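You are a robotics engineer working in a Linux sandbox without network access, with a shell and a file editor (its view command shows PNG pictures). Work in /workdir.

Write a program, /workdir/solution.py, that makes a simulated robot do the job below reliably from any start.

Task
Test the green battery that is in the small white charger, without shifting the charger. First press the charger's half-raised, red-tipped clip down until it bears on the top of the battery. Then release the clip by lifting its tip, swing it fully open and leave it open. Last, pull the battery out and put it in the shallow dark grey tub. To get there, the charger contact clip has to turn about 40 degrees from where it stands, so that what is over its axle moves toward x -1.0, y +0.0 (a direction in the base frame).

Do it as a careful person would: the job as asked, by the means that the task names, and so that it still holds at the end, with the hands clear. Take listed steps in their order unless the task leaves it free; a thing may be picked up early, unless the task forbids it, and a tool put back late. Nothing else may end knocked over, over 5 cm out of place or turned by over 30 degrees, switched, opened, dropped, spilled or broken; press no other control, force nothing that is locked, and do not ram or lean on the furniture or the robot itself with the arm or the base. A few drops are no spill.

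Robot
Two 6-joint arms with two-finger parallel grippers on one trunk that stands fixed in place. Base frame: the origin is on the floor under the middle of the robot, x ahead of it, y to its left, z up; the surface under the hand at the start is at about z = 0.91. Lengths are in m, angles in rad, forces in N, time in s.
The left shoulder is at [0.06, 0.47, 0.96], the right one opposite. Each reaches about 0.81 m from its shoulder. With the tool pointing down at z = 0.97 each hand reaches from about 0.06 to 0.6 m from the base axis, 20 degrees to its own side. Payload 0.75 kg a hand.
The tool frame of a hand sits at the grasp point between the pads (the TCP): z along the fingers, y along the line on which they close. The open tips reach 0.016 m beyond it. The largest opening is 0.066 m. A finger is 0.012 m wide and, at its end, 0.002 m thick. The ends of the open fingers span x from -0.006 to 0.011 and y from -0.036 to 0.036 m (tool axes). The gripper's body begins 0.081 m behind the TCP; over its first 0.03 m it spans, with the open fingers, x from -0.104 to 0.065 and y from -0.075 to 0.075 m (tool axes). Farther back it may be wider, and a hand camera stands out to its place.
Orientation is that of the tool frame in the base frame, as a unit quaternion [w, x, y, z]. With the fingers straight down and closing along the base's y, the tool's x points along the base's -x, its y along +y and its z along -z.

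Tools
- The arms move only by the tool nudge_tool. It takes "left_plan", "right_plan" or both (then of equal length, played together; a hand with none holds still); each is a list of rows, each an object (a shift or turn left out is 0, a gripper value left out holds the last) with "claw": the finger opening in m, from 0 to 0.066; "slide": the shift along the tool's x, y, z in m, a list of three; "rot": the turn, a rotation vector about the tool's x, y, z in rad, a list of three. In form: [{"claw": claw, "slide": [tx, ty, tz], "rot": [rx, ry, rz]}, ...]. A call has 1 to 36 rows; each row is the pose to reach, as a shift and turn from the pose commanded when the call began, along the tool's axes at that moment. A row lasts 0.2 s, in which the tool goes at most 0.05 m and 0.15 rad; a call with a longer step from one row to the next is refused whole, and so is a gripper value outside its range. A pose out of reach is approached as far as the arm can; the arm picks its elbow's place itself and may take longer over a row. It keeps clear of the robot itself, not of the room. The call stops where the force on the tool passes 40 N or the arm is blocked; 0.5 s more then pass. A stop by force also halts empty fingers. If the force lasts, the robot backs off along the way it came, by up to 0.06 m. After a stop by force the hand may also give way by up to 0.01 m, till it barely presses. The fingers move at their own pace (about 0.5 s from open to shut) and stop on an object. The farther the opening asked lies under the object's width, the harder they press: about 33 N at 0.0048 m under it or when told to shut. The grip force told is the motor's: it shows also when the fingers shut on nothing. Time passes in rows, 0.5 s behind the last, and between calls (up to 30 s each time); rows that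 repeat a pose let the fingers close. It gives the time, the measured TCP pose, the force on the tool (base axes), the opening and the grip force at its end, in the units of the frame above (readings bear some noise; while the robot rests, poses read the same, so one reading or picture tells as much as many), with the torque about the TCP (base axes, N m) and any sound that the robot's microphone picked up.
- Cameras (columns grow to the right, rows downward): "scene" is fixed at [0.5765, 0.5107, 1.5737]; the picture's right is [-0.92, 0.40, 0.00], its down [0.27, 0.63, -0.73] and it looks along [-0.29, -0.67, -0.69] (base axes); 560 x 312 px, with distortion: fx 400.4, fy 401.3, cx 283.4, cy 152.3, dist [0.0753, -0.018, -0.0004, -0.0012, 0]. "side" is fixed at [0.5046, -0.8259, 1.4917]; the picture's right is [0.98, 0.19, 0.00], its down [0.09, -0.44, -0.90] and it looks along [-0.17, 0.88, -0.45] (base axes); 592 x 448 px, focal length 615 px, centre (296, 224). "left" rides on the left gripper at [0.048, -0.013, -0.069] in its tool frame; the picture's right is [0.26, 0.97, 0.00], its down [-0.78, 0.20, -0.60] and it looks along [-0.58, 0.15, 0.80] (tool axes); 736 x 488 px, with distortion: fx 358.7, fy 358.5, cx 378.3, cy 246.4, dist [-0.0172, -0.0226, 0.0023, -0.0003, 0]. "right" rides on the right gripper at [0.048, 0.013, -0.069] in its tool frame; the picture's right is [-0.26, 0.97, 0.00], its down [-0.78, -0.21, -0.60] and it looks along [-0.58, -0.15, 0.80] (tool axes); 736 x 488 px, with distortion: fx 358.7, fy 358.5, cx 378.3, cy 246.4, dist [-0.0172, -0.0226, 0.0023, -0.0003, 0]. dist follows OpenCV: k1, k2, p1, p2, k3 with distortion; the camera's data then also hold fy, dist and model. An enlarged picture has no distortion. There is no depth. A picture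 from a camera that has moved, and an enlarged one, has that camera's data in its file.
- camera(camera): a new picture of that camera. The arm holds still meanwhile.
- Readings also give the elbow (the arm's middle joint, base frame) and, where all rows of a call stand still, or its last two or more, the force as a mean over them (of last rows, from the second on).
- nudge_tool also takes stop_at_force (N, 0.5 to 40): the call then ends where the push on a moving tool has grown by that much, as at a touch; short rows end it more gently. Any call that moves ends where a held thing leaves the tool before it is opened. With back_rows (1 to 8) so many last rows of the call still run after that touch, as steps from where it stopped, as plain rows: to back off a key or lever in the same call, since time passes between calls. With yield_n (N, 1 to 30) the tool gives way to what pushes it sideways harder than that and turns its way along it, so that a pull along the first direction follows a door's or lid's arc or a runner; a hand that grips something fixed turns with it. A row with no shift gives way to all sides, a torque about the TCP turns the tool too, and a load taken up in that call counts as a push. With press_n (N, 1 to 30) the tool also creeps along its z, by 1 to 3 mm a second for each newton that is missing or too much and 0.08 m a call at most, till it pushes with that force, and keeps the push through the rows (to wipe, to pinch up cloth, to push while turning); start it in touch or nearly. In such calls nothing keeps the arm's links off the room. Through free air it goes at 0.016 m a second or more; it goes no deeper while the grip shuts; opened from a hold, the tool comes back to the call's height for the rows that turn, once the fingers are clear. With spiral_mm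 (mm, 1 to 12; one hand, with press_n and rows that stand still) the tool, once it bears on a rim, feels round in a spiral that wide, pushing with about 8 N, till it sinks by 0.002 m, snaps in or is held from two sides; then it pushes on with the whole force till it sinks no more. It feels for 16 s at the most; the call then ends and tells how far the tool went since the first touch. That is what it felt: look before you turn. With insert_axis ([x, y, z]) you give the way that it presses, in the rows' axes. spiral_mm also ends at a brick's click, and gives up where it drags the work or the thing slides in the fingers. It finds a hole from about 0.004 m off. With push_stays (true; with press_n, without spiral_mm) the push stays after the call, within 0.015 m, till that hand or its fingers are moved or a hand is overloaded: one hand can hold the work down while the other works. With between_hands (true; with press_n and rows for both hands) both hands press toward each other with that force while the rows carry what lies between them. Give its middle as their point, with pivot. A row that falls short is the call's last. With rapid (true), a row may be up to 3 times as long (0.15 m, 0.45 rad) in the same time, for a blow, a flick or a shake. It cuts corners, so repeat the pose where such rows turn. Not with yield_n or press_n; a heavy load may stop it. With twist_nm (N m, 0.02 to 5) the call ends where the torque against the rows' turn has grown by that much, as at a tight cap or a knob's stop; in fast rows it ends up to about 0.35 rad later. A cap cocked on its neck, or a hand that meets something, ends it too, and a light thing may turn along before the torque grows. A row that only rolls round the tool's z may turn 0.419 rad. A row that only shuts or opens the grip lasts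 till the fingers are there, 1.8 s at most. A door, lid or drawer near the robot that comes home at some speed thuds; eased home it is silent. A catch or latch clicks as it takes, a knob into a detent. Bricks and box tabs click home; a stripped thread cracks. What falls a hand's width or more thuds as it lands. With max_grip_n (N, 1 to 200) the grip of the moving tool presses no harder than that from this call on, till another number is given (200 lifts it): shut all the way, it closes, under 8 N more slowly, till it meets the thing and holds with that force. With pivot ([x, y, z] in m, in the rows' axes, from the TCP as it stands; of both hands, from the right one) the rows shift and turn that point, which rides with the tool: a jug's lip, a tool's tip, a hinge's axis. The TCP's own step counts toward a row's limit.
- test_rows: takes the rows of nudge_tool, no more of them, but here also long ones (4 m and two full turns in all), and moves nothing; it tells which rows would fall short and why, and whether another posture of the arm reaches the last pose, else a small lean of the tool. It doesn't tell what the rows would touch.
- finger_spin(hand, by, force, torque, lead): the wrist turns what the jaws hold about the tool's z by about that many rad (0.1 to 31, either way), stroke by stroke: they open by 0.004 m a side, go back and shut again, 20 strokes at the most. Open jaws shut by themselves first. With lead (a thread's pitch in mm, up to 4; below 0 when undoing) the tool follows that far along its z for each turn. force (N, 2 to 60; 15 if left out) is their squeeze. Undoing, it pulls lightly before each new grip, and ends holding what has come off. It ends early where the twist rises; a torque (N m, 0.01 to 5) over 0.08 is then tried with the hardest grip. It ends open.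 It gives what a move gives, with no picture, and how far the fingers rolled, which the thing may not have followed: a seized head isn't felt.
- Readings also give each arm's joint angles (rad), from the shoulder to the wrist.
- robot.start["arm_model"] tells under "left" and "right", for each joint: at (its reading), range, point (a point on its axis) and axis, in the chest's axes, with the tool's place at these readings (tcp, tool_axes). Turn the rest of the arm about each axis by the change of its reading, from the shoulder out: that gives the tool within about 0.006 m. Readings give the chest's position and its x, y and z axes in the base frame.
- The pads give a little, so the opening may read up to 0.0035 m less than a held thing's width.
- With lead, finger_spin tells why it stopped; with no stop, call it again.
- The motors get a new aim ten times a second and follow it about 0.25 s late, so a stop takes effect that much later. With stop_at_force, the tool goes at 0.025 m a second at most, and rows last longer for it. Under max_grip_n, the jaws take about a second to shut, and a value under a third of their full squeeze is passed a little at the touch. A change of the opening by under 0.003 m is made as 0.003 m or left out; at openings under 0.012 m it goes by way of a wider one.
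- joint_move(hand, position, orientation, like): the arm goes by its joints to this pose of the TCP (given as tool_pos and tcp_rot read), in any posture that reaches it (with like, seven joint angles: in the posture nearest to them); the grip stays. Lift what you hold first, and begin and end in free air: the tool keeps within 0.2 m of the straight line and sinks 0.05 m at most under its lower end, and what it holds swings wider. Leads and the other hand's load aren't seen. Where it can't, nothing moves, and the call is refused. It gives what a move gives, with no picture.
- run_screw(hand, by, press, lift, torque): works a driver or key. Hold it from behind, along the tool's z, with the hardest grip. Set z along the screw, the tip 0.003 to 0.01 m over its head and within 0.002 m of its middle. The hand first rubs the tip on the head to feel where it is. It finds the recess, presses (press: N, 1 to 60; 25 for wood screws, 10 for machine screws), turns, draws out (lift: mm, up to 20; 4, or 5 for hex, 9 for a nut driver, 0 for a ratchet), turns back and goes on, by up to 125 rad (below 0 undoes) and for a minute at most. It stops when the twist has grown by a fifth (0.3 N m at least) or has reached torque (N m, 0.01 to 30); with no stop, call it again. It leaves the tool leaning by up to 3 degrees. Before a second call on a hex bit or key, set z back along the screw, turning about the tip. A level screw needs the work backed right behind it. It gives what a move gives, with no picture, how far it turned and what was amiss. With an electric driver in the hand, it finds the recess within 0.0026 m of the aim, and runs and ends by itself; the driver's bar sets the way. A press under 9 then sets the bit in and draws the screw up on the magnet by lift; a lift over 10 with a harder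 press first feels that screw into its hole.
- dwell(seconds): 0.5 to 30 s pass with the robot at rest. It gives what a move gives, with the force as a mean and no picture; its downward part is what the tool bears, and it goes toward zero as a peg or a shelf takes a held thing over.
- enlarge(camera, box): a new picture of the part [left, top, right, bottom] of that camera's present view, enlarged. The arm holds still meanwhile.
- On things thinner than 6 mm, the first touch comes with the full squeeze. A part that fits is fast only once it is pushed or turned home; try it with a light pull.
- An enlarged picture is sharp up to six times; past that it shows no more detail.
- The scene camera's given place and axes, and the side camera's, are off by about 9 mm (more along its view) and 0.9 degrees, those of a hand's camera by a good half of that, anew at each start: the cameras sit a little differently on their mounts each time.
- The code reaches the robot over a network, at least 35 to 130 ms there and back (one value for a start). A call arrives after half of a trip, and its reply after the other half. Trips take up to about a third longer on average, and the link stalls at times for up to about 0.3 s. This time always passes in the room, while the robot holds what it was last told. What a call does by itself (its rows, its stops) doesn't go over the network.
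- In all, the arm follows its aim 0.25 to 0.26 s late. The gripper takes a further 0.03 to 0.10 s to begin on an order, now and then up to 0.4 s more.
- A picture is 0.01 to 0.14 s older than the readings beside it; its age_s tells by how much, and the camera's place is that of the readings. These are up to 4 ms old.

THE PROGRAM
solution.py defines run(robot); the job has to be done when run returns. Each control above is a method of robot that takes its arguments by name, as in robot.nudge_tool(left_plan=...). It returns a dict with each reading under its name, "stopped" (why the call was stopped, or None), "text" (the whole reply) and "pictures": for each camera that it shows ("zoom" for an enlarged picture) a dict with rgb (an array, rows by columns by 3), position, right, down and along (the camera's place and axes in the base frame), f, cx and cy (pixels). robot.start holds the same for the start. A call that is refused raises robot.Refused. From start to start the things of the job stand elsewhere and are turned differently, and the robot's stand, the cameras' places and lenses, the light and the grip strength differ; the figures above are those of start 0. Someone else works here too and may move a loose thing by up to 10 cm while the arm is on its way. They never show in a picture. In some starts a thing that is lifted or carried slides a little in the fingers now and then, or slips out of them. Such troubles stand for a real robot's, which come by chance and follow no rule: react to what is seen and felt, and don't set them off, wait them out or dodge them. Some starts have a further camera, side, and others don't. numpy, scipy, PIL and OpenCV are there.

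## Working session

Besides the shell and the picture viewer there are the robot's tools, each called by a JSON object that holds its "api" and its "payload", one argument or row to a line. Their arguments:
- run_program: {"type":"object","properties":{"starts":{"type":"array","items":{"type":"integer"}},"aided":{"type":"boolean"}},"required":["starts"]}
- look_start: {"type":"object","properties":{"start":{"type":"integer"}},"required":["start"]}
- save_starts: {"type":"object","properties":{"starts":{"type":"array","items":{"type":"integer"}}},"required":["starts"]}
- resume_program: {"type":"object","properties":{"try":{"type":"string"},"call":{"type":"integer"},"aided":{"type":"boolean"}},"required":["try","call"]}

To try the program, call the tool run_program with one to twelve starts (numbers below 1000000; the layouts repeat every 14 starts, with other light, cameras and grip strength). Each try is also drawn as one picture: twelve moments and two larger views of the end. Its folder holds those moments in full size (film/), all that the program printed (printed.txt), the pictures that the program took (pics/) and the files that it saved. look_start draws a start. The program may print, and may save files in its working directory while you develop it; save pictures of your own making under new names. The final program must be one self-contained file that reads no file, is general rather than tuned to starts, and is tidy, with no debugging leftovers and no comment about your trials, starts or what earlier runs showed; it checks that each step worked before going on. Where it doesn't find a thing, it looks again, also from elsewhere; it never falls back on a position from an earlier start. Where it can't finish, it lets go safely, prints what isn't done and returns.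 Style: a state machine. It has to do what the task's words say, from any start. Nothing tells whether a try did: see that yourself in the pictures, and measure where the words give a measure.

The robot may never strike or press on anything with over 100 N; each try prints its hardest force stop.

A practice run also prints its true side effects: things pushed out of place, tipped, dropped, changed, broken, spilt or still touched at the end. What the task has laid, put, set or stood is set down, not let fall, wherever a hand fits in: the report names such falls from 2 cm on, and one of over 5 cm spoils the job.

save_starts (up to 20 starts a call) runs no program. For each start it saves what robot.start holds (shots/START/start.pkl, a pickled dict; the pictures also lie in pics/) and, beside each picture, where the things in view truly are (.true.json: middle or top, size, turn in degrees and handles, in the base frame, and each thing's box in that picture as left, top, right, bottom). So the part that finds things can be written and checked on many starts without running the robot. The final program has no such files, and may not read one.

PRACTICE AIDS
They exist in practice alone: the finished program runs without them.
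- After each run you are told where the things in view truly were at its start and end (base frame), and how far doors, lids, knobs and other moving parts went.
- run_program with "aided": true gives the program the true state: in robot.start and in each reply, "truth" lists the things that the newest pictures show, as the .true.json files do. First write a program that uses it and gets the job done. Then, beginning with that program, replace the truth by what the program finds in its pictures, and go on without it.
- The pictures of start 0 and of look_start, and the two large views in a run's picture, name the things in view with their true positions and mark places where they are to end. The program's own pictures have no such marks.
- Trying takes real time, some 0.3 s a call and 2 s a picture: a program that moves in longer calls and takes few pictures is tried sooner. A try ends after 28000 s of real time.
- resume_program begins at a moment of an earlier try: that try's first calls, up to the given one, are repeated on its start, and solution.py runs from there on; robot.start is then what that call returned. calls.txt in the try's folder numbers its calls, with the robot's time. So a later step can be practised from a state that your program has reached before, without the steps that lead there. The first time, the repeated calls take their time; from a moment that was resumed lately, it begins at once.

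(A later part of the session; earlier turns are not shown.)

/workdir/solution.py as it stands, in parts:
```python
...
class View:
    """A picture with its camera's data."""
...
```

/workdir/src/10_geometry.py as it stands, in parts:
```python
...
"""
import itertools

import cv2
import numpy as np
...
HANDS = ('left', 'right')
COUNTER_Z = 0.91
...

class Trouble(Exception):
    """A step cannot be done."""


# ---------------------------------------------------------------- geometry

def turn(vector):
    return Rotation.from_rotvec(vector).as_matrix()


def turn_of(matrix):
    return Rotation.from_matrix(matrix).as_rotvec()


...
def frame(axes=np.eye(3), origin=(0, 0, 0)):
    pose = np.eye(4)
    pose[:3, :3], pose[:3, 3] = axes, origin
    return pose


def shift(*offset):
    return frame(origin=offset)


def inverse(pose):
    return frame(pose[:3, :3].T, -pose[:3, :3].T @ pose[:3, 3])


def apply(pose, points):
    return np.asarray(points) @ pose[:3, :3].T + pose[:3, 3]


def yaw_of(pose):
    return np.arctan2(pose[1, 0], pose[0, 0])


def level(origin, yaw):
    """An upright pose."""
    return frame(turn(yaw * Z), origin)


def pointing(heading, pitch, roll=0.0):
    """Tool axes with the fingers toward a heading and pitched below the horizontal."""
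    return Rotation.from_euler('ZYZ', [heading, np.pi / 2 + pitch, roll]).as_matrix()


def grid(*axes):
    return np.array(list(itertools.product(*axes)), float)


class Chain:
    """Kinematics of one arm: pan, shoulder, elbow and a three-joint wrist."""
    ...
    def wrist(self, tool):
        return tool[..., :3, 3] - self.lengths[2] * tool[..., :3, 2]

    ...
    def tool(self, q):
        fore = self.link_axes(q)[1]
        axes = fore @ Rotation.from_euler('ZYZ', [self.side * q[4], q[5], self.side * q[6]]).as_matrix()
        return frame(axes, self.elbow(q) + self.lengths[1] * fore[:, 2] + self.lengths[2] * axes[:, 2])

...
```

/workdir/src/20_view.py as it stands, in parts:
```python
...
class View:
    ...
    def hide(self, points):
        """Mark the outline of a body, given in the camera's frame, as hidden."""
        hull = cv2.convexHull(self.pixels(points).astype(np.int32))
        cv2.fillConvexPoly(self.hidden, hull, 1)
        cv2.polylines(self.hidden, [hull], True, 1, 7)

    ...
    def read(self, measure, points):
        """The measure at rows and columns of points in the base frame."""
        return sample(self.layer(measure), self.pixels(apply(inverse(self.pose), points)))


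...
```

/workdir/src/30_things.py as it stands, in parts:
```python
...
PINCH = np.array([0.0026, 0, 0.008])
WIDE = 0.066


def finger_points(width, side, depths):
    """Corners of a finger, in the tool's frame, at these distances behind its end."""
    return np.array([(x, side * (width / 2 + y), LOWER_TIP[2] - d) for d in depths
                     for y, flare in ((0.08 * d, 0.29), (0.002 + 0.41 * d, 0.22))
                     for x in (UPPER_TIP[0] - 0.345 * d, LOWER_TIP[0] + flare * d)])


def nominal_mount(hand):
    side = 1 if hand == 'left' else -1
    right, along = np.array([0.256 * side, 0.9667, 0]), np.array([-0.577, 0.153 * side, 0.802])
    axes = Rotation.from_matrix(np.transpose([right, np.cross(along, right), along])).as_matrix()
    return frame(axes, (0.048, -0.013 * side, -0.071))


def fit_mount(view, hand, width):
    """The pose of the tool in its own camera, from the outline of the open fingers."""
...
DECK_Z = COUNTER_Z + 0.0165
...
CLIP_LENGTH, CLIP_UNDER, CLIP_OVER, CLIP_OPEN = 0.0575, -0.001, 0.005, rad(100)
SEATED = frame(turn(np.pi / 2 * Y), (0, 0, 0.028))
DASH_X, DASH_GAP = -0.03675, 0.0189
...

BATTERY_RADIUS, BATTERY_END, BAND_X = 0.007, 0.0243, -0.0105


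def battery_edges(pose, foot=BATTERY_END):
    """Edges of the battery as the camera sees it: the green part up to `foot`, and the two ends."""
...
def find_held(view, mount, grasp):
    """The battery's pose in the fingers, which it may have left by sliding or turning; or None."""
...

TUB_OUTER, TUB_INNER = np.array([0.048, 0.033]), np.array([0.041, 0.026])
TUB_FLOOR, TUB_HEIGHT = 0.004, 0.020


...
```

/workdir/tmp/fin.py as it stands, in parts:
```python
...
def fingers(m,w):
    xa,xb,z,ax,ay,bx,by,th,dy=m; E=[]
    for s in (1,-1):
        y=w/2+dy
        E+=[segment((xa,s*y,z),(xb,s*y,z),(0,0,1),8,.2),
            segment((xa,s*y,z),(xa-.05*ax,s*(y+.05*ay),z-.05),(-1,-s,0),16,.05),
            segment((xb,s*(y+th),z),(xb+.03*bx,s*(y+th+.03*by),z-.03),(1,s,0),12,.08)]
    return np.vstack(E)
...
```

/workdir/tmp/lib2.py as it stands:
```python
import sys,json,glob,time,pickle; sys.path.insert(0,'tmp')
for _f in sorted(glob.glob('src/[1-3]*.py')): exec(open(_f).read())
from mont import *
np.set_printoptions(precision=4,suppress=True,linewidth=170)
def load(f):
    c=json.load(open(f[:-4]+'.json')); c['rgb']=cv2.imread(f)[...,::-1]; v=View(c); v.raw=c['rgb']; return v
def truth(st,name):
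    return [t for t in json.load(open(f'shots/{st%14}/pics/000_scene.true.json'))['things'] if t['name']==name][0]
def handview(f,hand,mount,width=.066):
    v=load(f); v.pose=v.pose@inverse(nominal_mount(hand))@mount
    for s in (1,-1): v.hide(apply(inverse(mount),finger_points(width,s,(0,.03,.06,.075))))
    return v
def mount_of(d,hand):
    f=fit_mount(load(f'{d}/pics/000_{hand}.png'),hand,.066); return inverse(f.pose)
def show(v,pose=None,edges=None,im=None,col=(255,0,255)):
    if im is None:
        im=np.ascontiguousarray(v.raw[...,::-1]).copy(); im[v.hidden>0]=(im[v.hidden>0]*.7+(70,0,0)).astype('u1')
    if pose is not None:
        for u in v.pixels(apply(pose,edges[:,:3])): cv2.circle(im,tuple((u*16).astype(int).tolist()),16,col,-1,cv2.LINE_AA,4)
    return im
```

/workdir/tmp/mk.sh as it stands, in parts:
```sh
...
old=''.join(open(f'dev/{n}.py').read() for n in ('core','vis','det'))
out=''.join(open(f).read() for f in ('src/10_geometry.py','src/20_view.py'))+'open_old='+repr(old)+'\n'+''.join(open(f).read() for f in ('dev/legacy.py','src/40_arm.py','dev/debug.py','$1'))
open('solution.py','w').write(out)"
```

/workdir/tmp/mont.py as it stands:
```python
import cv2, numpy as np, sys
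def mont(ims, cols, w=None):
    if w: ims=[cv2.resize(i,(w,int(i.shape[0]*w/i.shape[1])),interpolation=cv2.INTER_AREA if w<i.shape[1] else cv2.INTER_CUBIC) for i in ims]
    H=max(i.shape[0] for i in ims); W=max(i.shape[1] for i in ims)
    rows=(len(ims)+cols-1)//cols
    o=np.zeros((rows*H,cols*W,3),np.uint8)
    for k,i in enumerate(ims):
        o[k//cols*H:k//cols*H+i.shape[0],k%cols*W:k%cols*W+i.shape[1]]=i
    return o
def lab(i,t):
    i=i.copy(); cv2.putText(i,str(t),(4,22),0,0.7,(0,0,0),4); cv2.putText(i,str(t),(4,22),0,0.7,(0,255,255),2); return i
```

View /workdir/tmp/a.png

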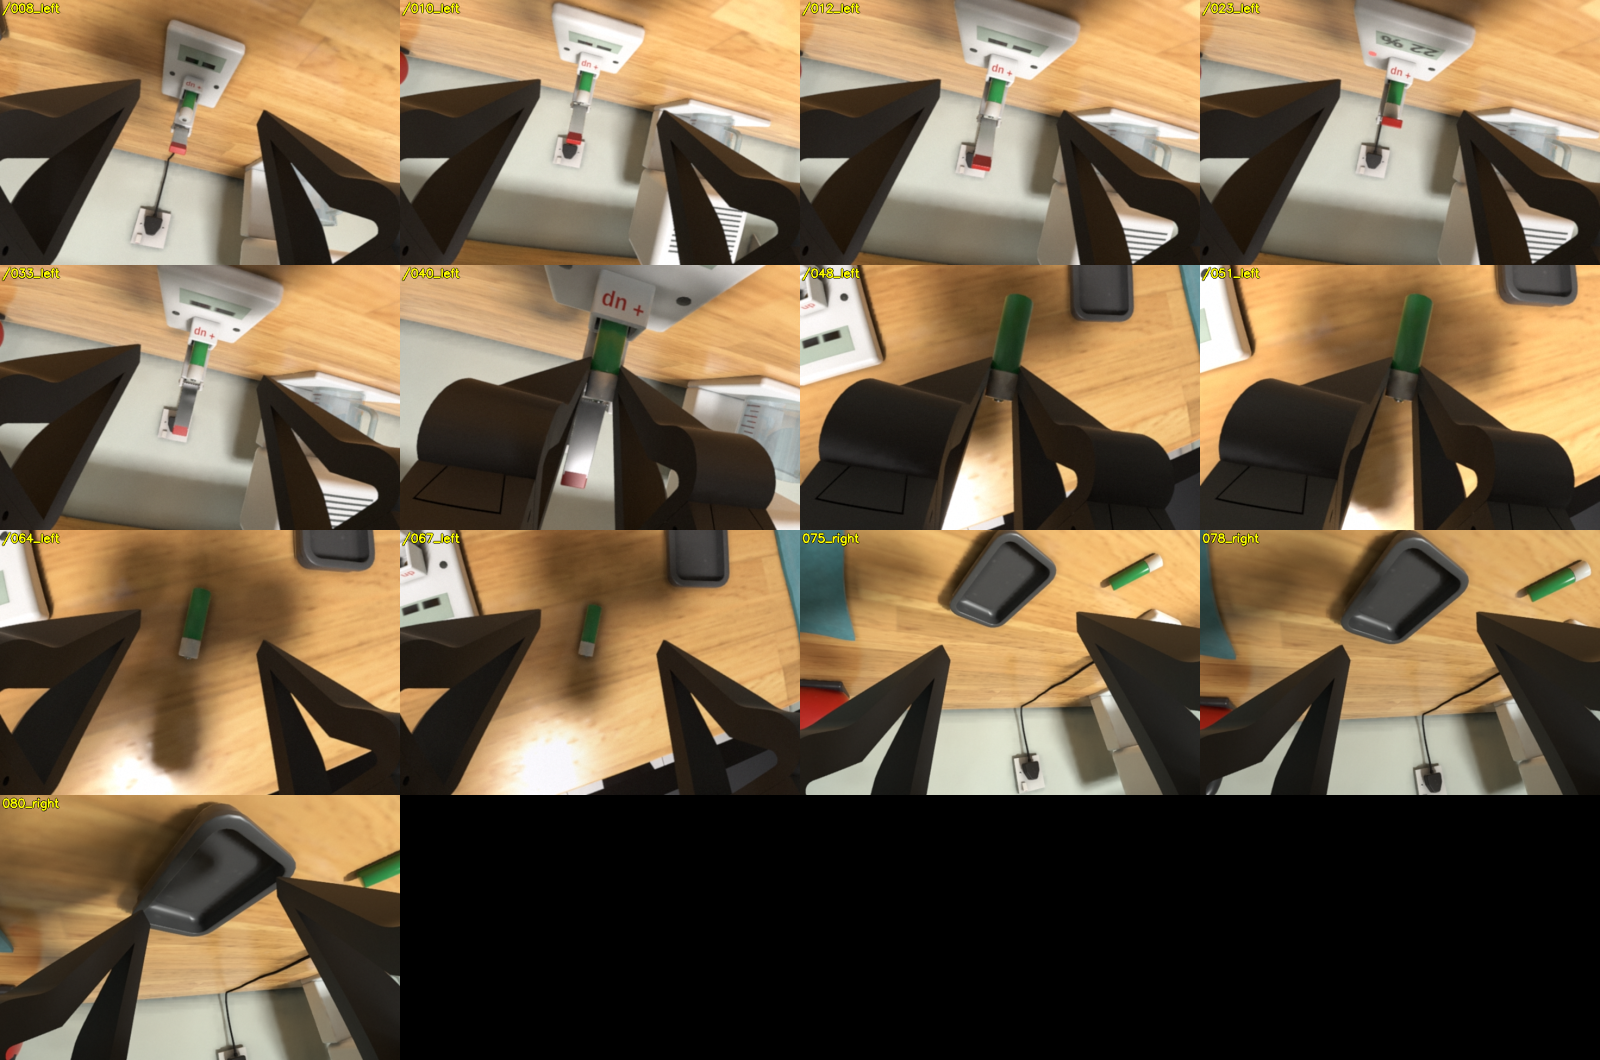

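```bash
cd /workdir; mkdir -p old; cp -r src old/src_a; cp solution.py old/solution_exp.py
python3 - <<'EOF'
import re
p='src/10_geometry.py'; s=open(p).read()
s=s.replace('''import itertools

import cv2''','''import collections
import itertools

import cv2''')
s=s.replace('''class Trouble(Exception):
    """A step cannot be done."""
''','''class Trouble(Exception):
    """A step cannot be done."""


class Dropped(Exception):
    """The battery has left the fingers."""
''')
s=s.replace('''    pose = np.eye(4)
    pose[:3, :3], pose[:3, 3] = axes, origin
    return pose
''','''    pose = np.zeros(np.shape(axes)[:-2] + (4, 4))
    pose[..., :3, :3], pose[..., :3, 3], pose[..., 3, 3] = axes, origin, 1
    return pose
''')
s=s.replace('''def yaw_of(pose):''','''def apply_each(poses, points):
    return points @ poses[:, :3, :3].transpose(0, 2, 1) + poses[:, None, :3, 3]


def apart(a, b):
    """The distance and the angle between two poses."""
    return norm(a[:3, 3] - b[:3, 3]), norm(turn_of(a[:3, :3].T @ b[:3, :3]))


def yaw_of(pose):''')
open(p,'w').write(s)
EOF
cat > src/40_arm.py <<'EOF'


# ---------------------------------------------------------------- one arm

class Arm:
    """An arm with its camera. `pose` is the reading, corrected by what the camera last saw."""

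    def __init__(self, robot, hand):
        self.robot, self.hand = robot, hand
        self.chain = Chain(robot.start, hand)
        self.rise, self.lean = 0.0, np.eye(3)
        self.learned = np.zeros((2, 7))
        self.aim = None
        self.grasp = None
        self.take(robot.start)
        fit = fit_mount(View(robot.start['pictures'][hand]), hand, self.width)
        self.mount = inverse(fit.pose) if fit.agree > 0.6 else nominal_mount(hand)

    def take(self, reply):
        self.reading = self.chain.tool(np.array(reply[self.hand + '_joint angles']))
        self.reading[:3, 3] = reply[self.hand + '_tool_pos']
        self.q = self.chain.joints(self.reading)
        self.width = reply[self.hand + '_gripper_width']
        if self.grasp is not None and self.width < BATTERY_RADIUS:
            self.grasp = self.aim = None
            raise Dropped

    @property
    def pose(self):
        return frame(self.lean @ self.reading[:3, :3], self.reading[:3, 3] + self.rise * Z)

    def as_read(self, pose):
        return frame(self.lean.T @ pose[:3, :3], pose[:3, 3] - self.rise * Z)

    def joints(self, pose):
        return self.chain.joints(self.as_read(pose))

    def reaches(self, *poses):
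        return all(self.chain.reaches(self.as_read(pose)) for pose in poses)

    def bearing(self, point):
        """The heading from the shoulder to a point."""
        way = point - self.chain.shoulder
        return np.arctan2(way[1], way[0])

    def points(self, width=None):
        """The hand, with what it holds, in the tool's frame."""
        held = [] if self.grasp is None else [apply(self.grasp, BATTERY_POINTS)]
        return np.vstack([hand_points(width or self.width)] + held)

    def view(self, picture):
        view = View(picture)
        view.pose = self.pose @ self.mount
        for side in (1, -1):
            for part in (finger_points(self.width, side, (0, 0.03, 0.06, 0.075)), finger_root(self.width, side)):
                view.hide(apply(inverse(self.mount), part))
        return view

    def look(self):
        """A new picture. A held battery is measured anew in it, then hidden."""
        view = self.view(self.robot.camera(camera=self.hand)['pictures'][self.hand])
        if self.grasp is not None:
            self.grasp = find_held(view, self.mount, self.grasp)
            view.hide(apply(inverse(self.mount) @ self.grasp, BATTERY_POINTS))
        return view

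    def locate(self, fit, height, upright=True):
        """The pose of a thing of known height that the camera has just seen.

        The thing takes its level place from the arm. The arm takes its height from the thing and,
        if that stands upright, its lean.
        """
        if upright:
            self.lean = turn(np.cross((self.pose @ self.mount @ fit.pose)[:3, 2], Z)) @ self.lean
        self.rise += height - (self.pose @ self.mount @ fit.pose)[2, 3]
        return self.pose @ self.mount @ fit.pose

    def leads(self, q):
        """How far the aim must lie beyond each joint, rising and falling, against weight and friction."""
        arm = norm((self.chain.wrist(self.chain.tool(q)) - self.chain.shoulder)[:2])
        return self.learned + 1e-3 * np.array([[2.5, -3, 0, -0.5, 2, 2.5, 2.5],
                                               [-2.5, -10 - 78 * arm, 0, -15, -3, -3, -2.5]])

    def restart(self):
        """Make the commanded pose a known one, a little above where the hand stands."""
        q = self.chain.joints(shift(0, 0, 0.005) @ self.reading)
        pose = self.chain.tool(q)
        x, y, z, w = Rotation.from_matrix(pose[:3, :3]).as_quat()
        self.take(self.robot.joint_move(hand=self.hand, position=pose[:3, 3].tolist(),
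                                        orientation=[w, x, y, z], like=q.tolist()))
        self.aim = q

    def send(self, aims, claw):
        """Play joint aims as rows; tell whether they all ran."""
        steps = [self.aim]
        for aim in aims:
            way, swing = apart(self.chain.tool(steps[-1]), self.chain.tool(aim))
            steps.extend(np.linspace(steps[-1], aim, 2 + int(max(way / 0.045, swing / 0.135)))[1:])
        for first in range(1, len(steps), 36):
            back, rows = inverse(self.chain.tool(self.aim)), []
            for self.aim in steps[first:first + 36]:
                step = back @ self.chain.tool(self.aim)
                rows.append({'slide': step[:3, 3].tolist(), 'rot': turn_of(step[:3, :3]).tolist()})
                if claw is not None:
                    rows[-1]['claw'] = claw
            reply = self.robot.nudge_tool(**{self.hand + '_plan': rows})
            self.take(reply)
            if reply['stopped'] or any('out of reach' in key for key in reply):
                self.aim = None
                return False
        return True

    def follow(self, path, claw=None, learn=True):
        """Follow a list of joint angles, leading each joint through its dead band."""
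        if self.aim is None:
            self.restart()
        q, aim, aims, sense = self.q, self.aim, [], np.zeros(7)
        for goal in path:
            change, (rising, falling) = goal - q, self.leads(goal)
            moving = np.abs(change) > 3e-4
            aim = np.where(moving, goal + np.where(change > 0, rising, falling), aim + change)
            sense = np.where(moving, np.sign(change), sense)
            aims.append(aim)
            q = goal
        if not self.send(aims + [aim] * 2, claw):
            return False
        if learn:
            share = np.array([np.where(sense > 0, 0.6, 0.3), np.where(sense < 0, 0.6, 0.3)])
            self.learned += share * np.clip(q - self.q, -0.012, 0.012) * (sense != 0)
        return True

    def line(self, poses, step):
        """Joint angles along straight lines through the poses."""
        path = []
        for a, b in zip(poses, poses[1:]):
            way, swing = b[:3, 3] - a[:3, 3], turn_of(a[:3, :3].T @ b[:3, :3])
            count = int(max(1, np.ceil(norm(way) / step), np.ceil(norm(swing) / 0.08)))
            path += [self.joints(frame(a[:3, :3] @ turn(swing * t), a[:3, 3] + way * t))
                     for t in np.arange(1, count + 1) / count]
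        return path

    def sweep(self, pose, lift):
        """Joint angles along the plain joint move to a pose, with the shoulder lifted on the way."""
        t = np.linspace(0, 1, 41)[:, None]
        path = self.q + (self.joints(pose) - self.q) * t * t * (3 - 2 * t)
        path[:, 1:2] -= lift * np.sin(np.pi * t)
        tools = [self.chain.tool(q) for q in path]
        pace = np.cumsum([0] + [np.max(np.divide(apart(a, b), (0.028, 0.1))) for a, b in zip(tools, tools[1:])])
        marks = np.linspace(0, pace[-1], int(pace[-1]) + 3)[1:]
        return np.transpose([np.interp(marks, pace, joint) for joint in path.T])

    def travel(self, pose, room):
        """Go to a pose far off, over whatever stands between."""
        for _ in range(3):
            for lift in np.arange(0, 0.61, 0.1):
                path = self.sweep(pose, lift)
                tools = np.array([self.reading] + [self.chain.tool(q) for q in path])
                gaps = room.gap(apply_each(tools, self.points()) + self.rise * Z, 0.015)
                if gaps.min() > min(0.03, gaps[0] - 0.003, gaps[-1] - 0.003):
                    break
            if self.follow(path):
                return
        raise Trouble(f'the {self.hand} arm is held up')

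    def glide(self, *poses, step=0.015, claw=None, learn=True):
        return self.follow(self.line([self.pose, *poses], step), claw, learn)

    def settle(self, pose, within=0.0015, step=0.015, claw=None):
        """Go straight to a pose in free air and trim what is left."""
        for _ in range(3):
            self.glide(pose, step=step, claw=claw)
            if apart(self.pose, pose)[0] < within:
                break
        if apart(self.pose, pose)[0] > 0.008:
            raise Trouble(f'the {self.hand} arm is held up')

    def lower(self, pose, slack):
        """Sink until the hand just touches, which it is to do within `slack` of a pose."""
        self.glide(shift(0, 0, slack) @ pose, step=0.005, learn=False)
        for height in np.arange(slack - 0.003, -slack - 0.001, -0.003):
            self.glide(shift(0, 0, height) @ pose, step=0.003, learn=False)
            if self.pose[2, 3] - pose[2, 3] - height > 0.0035:
                self.glide(shift(0, 0, 0.0005) @ self.pose, learn=False)
                return

    def grip(self, width):
        self.grasp = None
        self.take(self.robot.nudge_tool(**{self.hand + '_plan': [{'claw': width}] * 3}))
EOF
cat > src/50_plan.py <<'EOF'


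# ---------------------------------------------------------------- planning

class Room:
    """The counter, the charger and the tub, as heights."""

    def __init__(self):
        self.charger = self.tub = None

    def ground(self, points, margin=0.0):
        """The height of what lies under each point, with all things grown sideways by a margin."""
        height = np.full(np.shape(points)[:-1], COUNTER_Z)
        if self.tub is not None:
            local = np.abs(apply(inverse(self.tub), points)[..., :2])
            wall = np.clip(((local - TUB_BOTTOM).max(-1) + margin) / TUB_SLOPE, 0, 1)
            height += ((local - TUB_OUTER).max(-1) < margin) * (TUB_FLOOR + wall * (TUB_HEIGHT - TUB_FLOOR))
        if self.charger is not None:
            local = apply(inverse(self.charger), points)
            for near, far, half, top in CHARGER_BLOCKS:
                out = np.maximum(np.maximum(near - local[..., 0], local[..., 0] - far), np.abs(local[..., 1]) - half)
                height = np.maximum(height, (out < margin) * (DECK_Z + top))
        return height

    def gap(self, points, margin):
        """How far a body's points could sink."""
        return (points[..., 2] - self.ground(points, margin)).min(-1)

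    def in_tub(self, battery):
        ends = apply(inverse(self.tub) @ battery, [BATTERY_END * X, -BATTERY_END * X])
        return (np.abs(ends[:, :2]) < TUB_BOTTOM + TUB_SLOPE).all()


def outlook(axes, target, distance):
    """The pose from which a hand's camera sees a target ahead of the fingers."""
    return frame(axes, target - axes @ (0.025 - 0.325 * distance, 0, distance))


class Move:
    """A tool pose at which to lay or pick the battery, with the poses by which it is neared."""

    def __init__(self, tool, battery, opening, lift, cost):
        self.tool, self.battery, self.opening, self.lift, self.cost = tool, battery, opening, lift, cost
        self.hover = shift(0, 0, 0.03) @ tool
        self.outlook = outlook(tool[:3, :3], battery[:3, 3], 0.095)


def best_move(arm, room, tools, batteries, costs, opening, load, most):
    """The best of many tool poses, each lifted by up to `most` to where the hand just clears."""
    stretch = arm.chain.stretch(tools)
    keep = np.flatnonzero((stretch < 0.96) & (tools[:, 2, 2] < -0.3))
    tips = np.vstack([finger_points(opening, side, np.arange(0, 0.05, 0.006)) for side in (1, -1)] + load)
    lifts = np.maximum(-room.gap(apply_each(tools[keep], tips), 0.004), 0)
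    swing = np.arccos(np.clip(((tools[keep, :3, :3] * arm.pose[:3, :3]).sum((1, 2)) - 1) / 2, -1, 1))
    costs = costs[keep] + lifts + 0.002 * np.sqrt(swing) + 0.06 * np.maximum(stretch[keep] - 0.88, 0)
    body = hand_points(WIDE)
    for k in np.argsort(costs):
        if lifts[k] < most:
            move = Move(shift(0, 0, lifts[k]) @ tools[keep[k]], batteries[keep[k]], opening, lifts[k], costs[k])
            if (arm.reaches(move.outlook, move.hover, move.tool)
                    and room.gap(apply(move.tool, BODY), 0.015) > 0.008
                    and room.gap(apply(move.outlook, body), 0.015) > 0.01):
                return move
    return None


def plan_lay(arm, room, grasp, site, most):
    """How to lay the battery down along a site's x, so that it sinks by no more than `most`."""
    x, y, yaw, end, tilt, roll = grid((-0.008, 0, 0.008), (-0.005, 0, 0.005), rad([-35, -24, -12, 0, 12, 24, 35]),
                                      (0, np.pi), rad([-35, -15, 0, 8, 16, 35]), rad(np.arange(-45, 46, 15))).T
    axes = Rotation.from_euler('ZYX', np.c_[yaw + end, tilt, np.pi + roll]).as_matrix()
    rest = room.ground(site[:3, 3]) + BATTERY_RADIUS - site[2, 3]
    batteries = site @ frame(axes, np.c_[x, y, 0 * x + rest])
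    spans = np.abs(np.c_[x, y]) + BATTERY_END * np.abs(axes[:, :2, 0]) + BATTERY_RADIUS * np.abs(axes[:, 1::-1, 0])
    room_left = (TUB_BOTTOM - spans).min(1)
    keep = room_left > 0.002
    costs = 0.002 * np.abs(roll) + 0.003 * np.abs(tilt) - 0.5 * np.minimum(room_left, 0.01)
    return best_move(arm, room, batteries[keep] @ inverse(grasp), batteries[keep], costs[keep],
                     RELEASE, [apply(grasp, BATTERY_POINTS)], most)


def rate_grasps(arm, room):
    """Ways to hold the battery, each with a cost that counts in how well it can be laid in the tub."""
    rated = []
    for slant, flip, along in grid(rad([-40, -25, 0, 25, 40]), (0, np.pi), (-0.012, 0, 0.012)):
        grasp = shift(*PINCH) @ frame(turn(flip * Z) @ turn(-slant * Y)) @ shift(-along, 0, 0)
        lay = plan_lay(arm, room, grasp, room.tub, MOST_FALL)
        rated.append((grasp, (lay.cost if lay else NO_WAY) + 0.002 * abs(slant) + 0.2 * abs(along)))
    return rated


def plan_pick(arm, room, battery, rated):
    """How to take the battery up, with one of the rated grasps."""
    up = battery[2, :3]
    spins = np.arctan2(up[1], -up[2]) + rad(np.arange(0, 360, 10))
    spun = battery @ frame(turn(spins[:, None] * X))
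    tools = np.vstack([spun @ inverse(grasp) for grasp, _ in rated])
    costs = np.repeat([cost for _, cost in rated], len(spins))
    moves = [best_move(arm, room, tools, [battery] * len(tools), costs + extra, opening, [], 0.0045)
             for opening, extra in ((0.032, 0), (0.023, 0.004))]
    return min(filter(None, moves), key=lambda move: move.cost, default=None)
EOF
python3 - <<'EOF'
p='src/30_things.py'; s=open(p).read()
s=s.replace('''WIDE = 0.066

''','''SHUT, RELEASE, WIDE = 0.003, 0.021, 0.066


def block(*spans, spacing=0.02):
    return grid(*[np.linspace(a, b, 2 + int((b - a) / spacing)) for a, b in spans])


BODY = np.vstack([block((-0.03, 0.03), (-0.075, 0.075), (-0.11, -0.081)),
                  block((0.03, 0.065), (-0.035, 0.035), (-0.1, -0.071)),
                  block((-0.115, -0.03), (-0.035, 0.035), (-0.15, -0.1)),
                  block((-0.04, 0.04), (-0.04, 0.04), (-0.24, -0.11), spacing=0.04)])

''')
s=s.replace('''def nominal_mount(hand):''','''def finger_root(width, side):
    return grid((-0.028, 0.024), side * (width / 2 + np.array([0.006, 0.042])), (-0.07, -0.04))


def hand_points(width):
    return np.vstack([BODY] + [finger_points(width, side, np.arange(0, 0.08, 0.012)) for side in (1, -1)])


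def nominal_mount(hand):''')
s=s.replace('''SEATED = frame(''','''CHARGER_BLOCKS = [(-0.068, 0.042, 0.04, 0), (-0.012, 0.025, 0.013, 0.02), (0.015, 0.04, 0.013, 0.115)]
SEATED = frame(''')
s=s.replace('''BATTERY_RADIUS, BATTERY_END, BAND_X = 0.007, 0.0243, -0.0105
''','''BATTERY_RADIUS, BATTERY_END, BAND_X = 0.007, 0.0243, -0.0105
BATTERY_POINTS = np.array([(x, BATTERY_RADIUS * np.cos(a), BATTERY_RADIUS * np.sin(a))
                           for x in (-BATTERY_END, 0, BATTERY_END) for a in rad(np.arange(0, 360, 30))])
''')
s=s.replace('''TUB_OUTER, TUB_INNER = np.array([0.048, 0.033]), np.array([0.041, 0.026])
TUB_FLOOR, TUB_HEIGHT = 0.004, 0.020
''','''TUB_OUTER, TUB_BOTTOM = np.array([0.048, 0.033]), np.array([0.037, 0.022])
TUB_FLOOR, TUB_HEIGHT, TUB_SLOPE = 0.004, 0.020, 0.004
''')
open(p,'w').write(s)
p='src/50_plan.py'; s=open(p).read()
s=s.replace('''class Room:''','''EASY_FALL, MOST_FALL = 0.010, 0.016
NO_WAY = 1.0


class Room:''',1)
open(p,'w').write(s)
EOF
cat > tmp/p1.py <<'EOF'
import sys; sys.path.insert(0,'tmp')
from lib2 import *
for f in sorted(glob.glob('src/[45]*.py')): exec(open(f).read())
class R: pass
for st in range(14):
    r=R(); r.start=pickle.load(open(f'shots/{st}/start.pkl','rb'))
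    arms={h:Arm(r,h) for h in HANDS}
    b=truth(st,'rechargeable battery')['centre']; t=[t for t in json.load(open(f'shots/{st}/pics/000_scene.true.json'))['things'] if t['name']=='battery tub' and 'top' in t][0]
    room=Room(); room.charger=level((*b[:2],DECK_Z),0); room.tub=level((*t['top'][:2],COUNTER_Z),rad(t['yaw']))
    M=pointing(0,rad(35)); tool=frame(M,np.array([0,0,.04])-M@(.0025,0,.007)); grasp=inverse(tool)@SEATED
    h='left' if b[1]>0 else 'right'; t0=time.time()
    m=plan_lay(arms[h],room,grasp,room.tub,.016); t1=time.time()
    def d(m,a): 
        if not m: return None
        B=inverse(room.tub)@m.battery
        return f"lift {m.lift*1e3:.1f} cost {m.cost*1e3:.1f} xy {B[:2,3]*1e3} yaw {np.degrees(yaw_of(B)):.0f} tilt {np.degrees(-np.arcsin(B[2,0])):.0f} elev {np.degrees(-np.arcsin(m.tool[2,2])):.0f} str {a.chain.stretch(m.tool):.2f}"
    o='right' if h=='left' else 'left'
    rated=rate_grasps(arms[o],room); t2=time.time()
    g,c=min(rated,key=lambda r:r[1])
    print(st,h,d(m,arms[h]),f'{t1-t0:.2f}s | other {t2-t1:.1f}s n={sum(c<1 for _,c in rated)}',d(plan_lay(arms[o],room,g,room.tub,.016),arms[o]))
EOF
python3 tmp/p1.py
```

```text
0 left lift 15.4 cost 19.5 xy [0. 0.] yaw 12 tilt 8 elev 41 str 0.95 0.02s | other 1.3s n=30 lift 3.7 cost 0.5 xy [0. 0.] yaw -168 tilt -0 elev 65 str 0.89
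1 left lift 3.3 cost 1.3 xy [0. 0.] yaw 180 tilt 8 elev 63 str 0.89 0.04s | other 1.0s n=30 lift 2.4 cost -0.3 xy [0. 0.] yaw 180 tilt -0 elev 65 str 0.88
2 left None 0.01s | other 2.1s n=30 lift 1.0 cost -3.4 xy [0. 0.] yaw 168 tilt -0 elev 90 str 0.79
3 left None 0.01s | other 1.8s n=30 lift 1.0 cost -2.0 xy [0. 0.] yaw -12 tilt -0 elev 90 str 0.82
4 left None 0.01s | other 1.3s n=30 lift 2.4 cost -0.4 xy [0. 0.] yaw 180 tilt -0 elev 65 str 0.81
5 left lift 6.4 cost 9.4 xy [0. 0.] yaw -0 tilt 16 elev 57 str 0.93 0.02s | other 1.3s n=30 lift 1.0 cost -2.7 xy [0. 0.] yaw 180 tilt -0 elev nan str 0.89
6 left None 0.01s | other 0.5s n=30 lift 8.8 cost 11.9 xy [ 0. -5.] yaw 0 tilt 16 elev 47 str 0.94
7 right lift 3.3 cost 0.9 xy [0. 0.] yaw -0 tilt 8 elev 63 str 0.68 0.06s | other 0.4s n=1 lift 13.3 cost 17.7 xy [8. 0.] yaw -0 tilt 16 elev 34 str 0.95
8 left lift 4.3 cost 3.2 xy [0. 0.] yaw 0 tilt -0 elev 55 str 0.89 0.03s | other 1.0s n=30 lift 6.3 cost 4.0 xy [0. 5.] yaw 0 tilt -0 elev 60 str 0.88
9 left None 0.01s | other 1.3s n=30 lift 2.4 cost -0.3 xy [0. 0.] yaw 0 tilt -0 elev 65 str 0.85
10 left lift 3.3 cost 4.0 xy [0. 5.] yaw 168 tilt 8 elev 63 str 0.68 0.05s | other 0.9s n=30 lift 6.3 cost 6.0 xy [-0. -5.] yaw -0 tilt -0 elev 60 str 0.91
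11 left lift 7.8 cost 10.5 xy [ 0. -5.] yaw 0 tilt -0 elev 52 str 0.95 0.02s | other 0.7s n=30 lift 8.4 cost 8.3 xy [0. 5.] yaw 0 tilt -0 elev 52 str 0.92
12 left lift 4.3 cost 1.9 xy [0. 0.] yaw 180 tilt -0 elev 55 str 0.86 0.04s | other 1.3s n=30 lift 2.4 cost -0.1 xy [0. 0.] yaw 180 tilt -0 elev 65 str 0.85
13 left lift 3.3 cost 2.5 xy [0. 0.] yaw -0 tilt 8 elev 63 str 0.89 0.03s | other 0.6s n=30 lift 8.8 cost 10.2 xy [0. 5.] yaw 180 tilt -15 elev 47 str 0.92/workdir/tmp/p1.py:16: RuntimeWarning: invalid value encountered in arcsin
  return f"lift {m.lift*1e3:.1f} cost {m.cost*1e3:.1f} xy {B[:2,3]*1e3} yaw {np.degrees(yaw_of(B)):.0f} tilt {np.degrees(-np.arcsin(B[2,0])):.0f} elev {np.degrees(-np.arcsin(m.tool[2,2])):.0f} str {a.chain.stretch(m.tool):.2f}"
```

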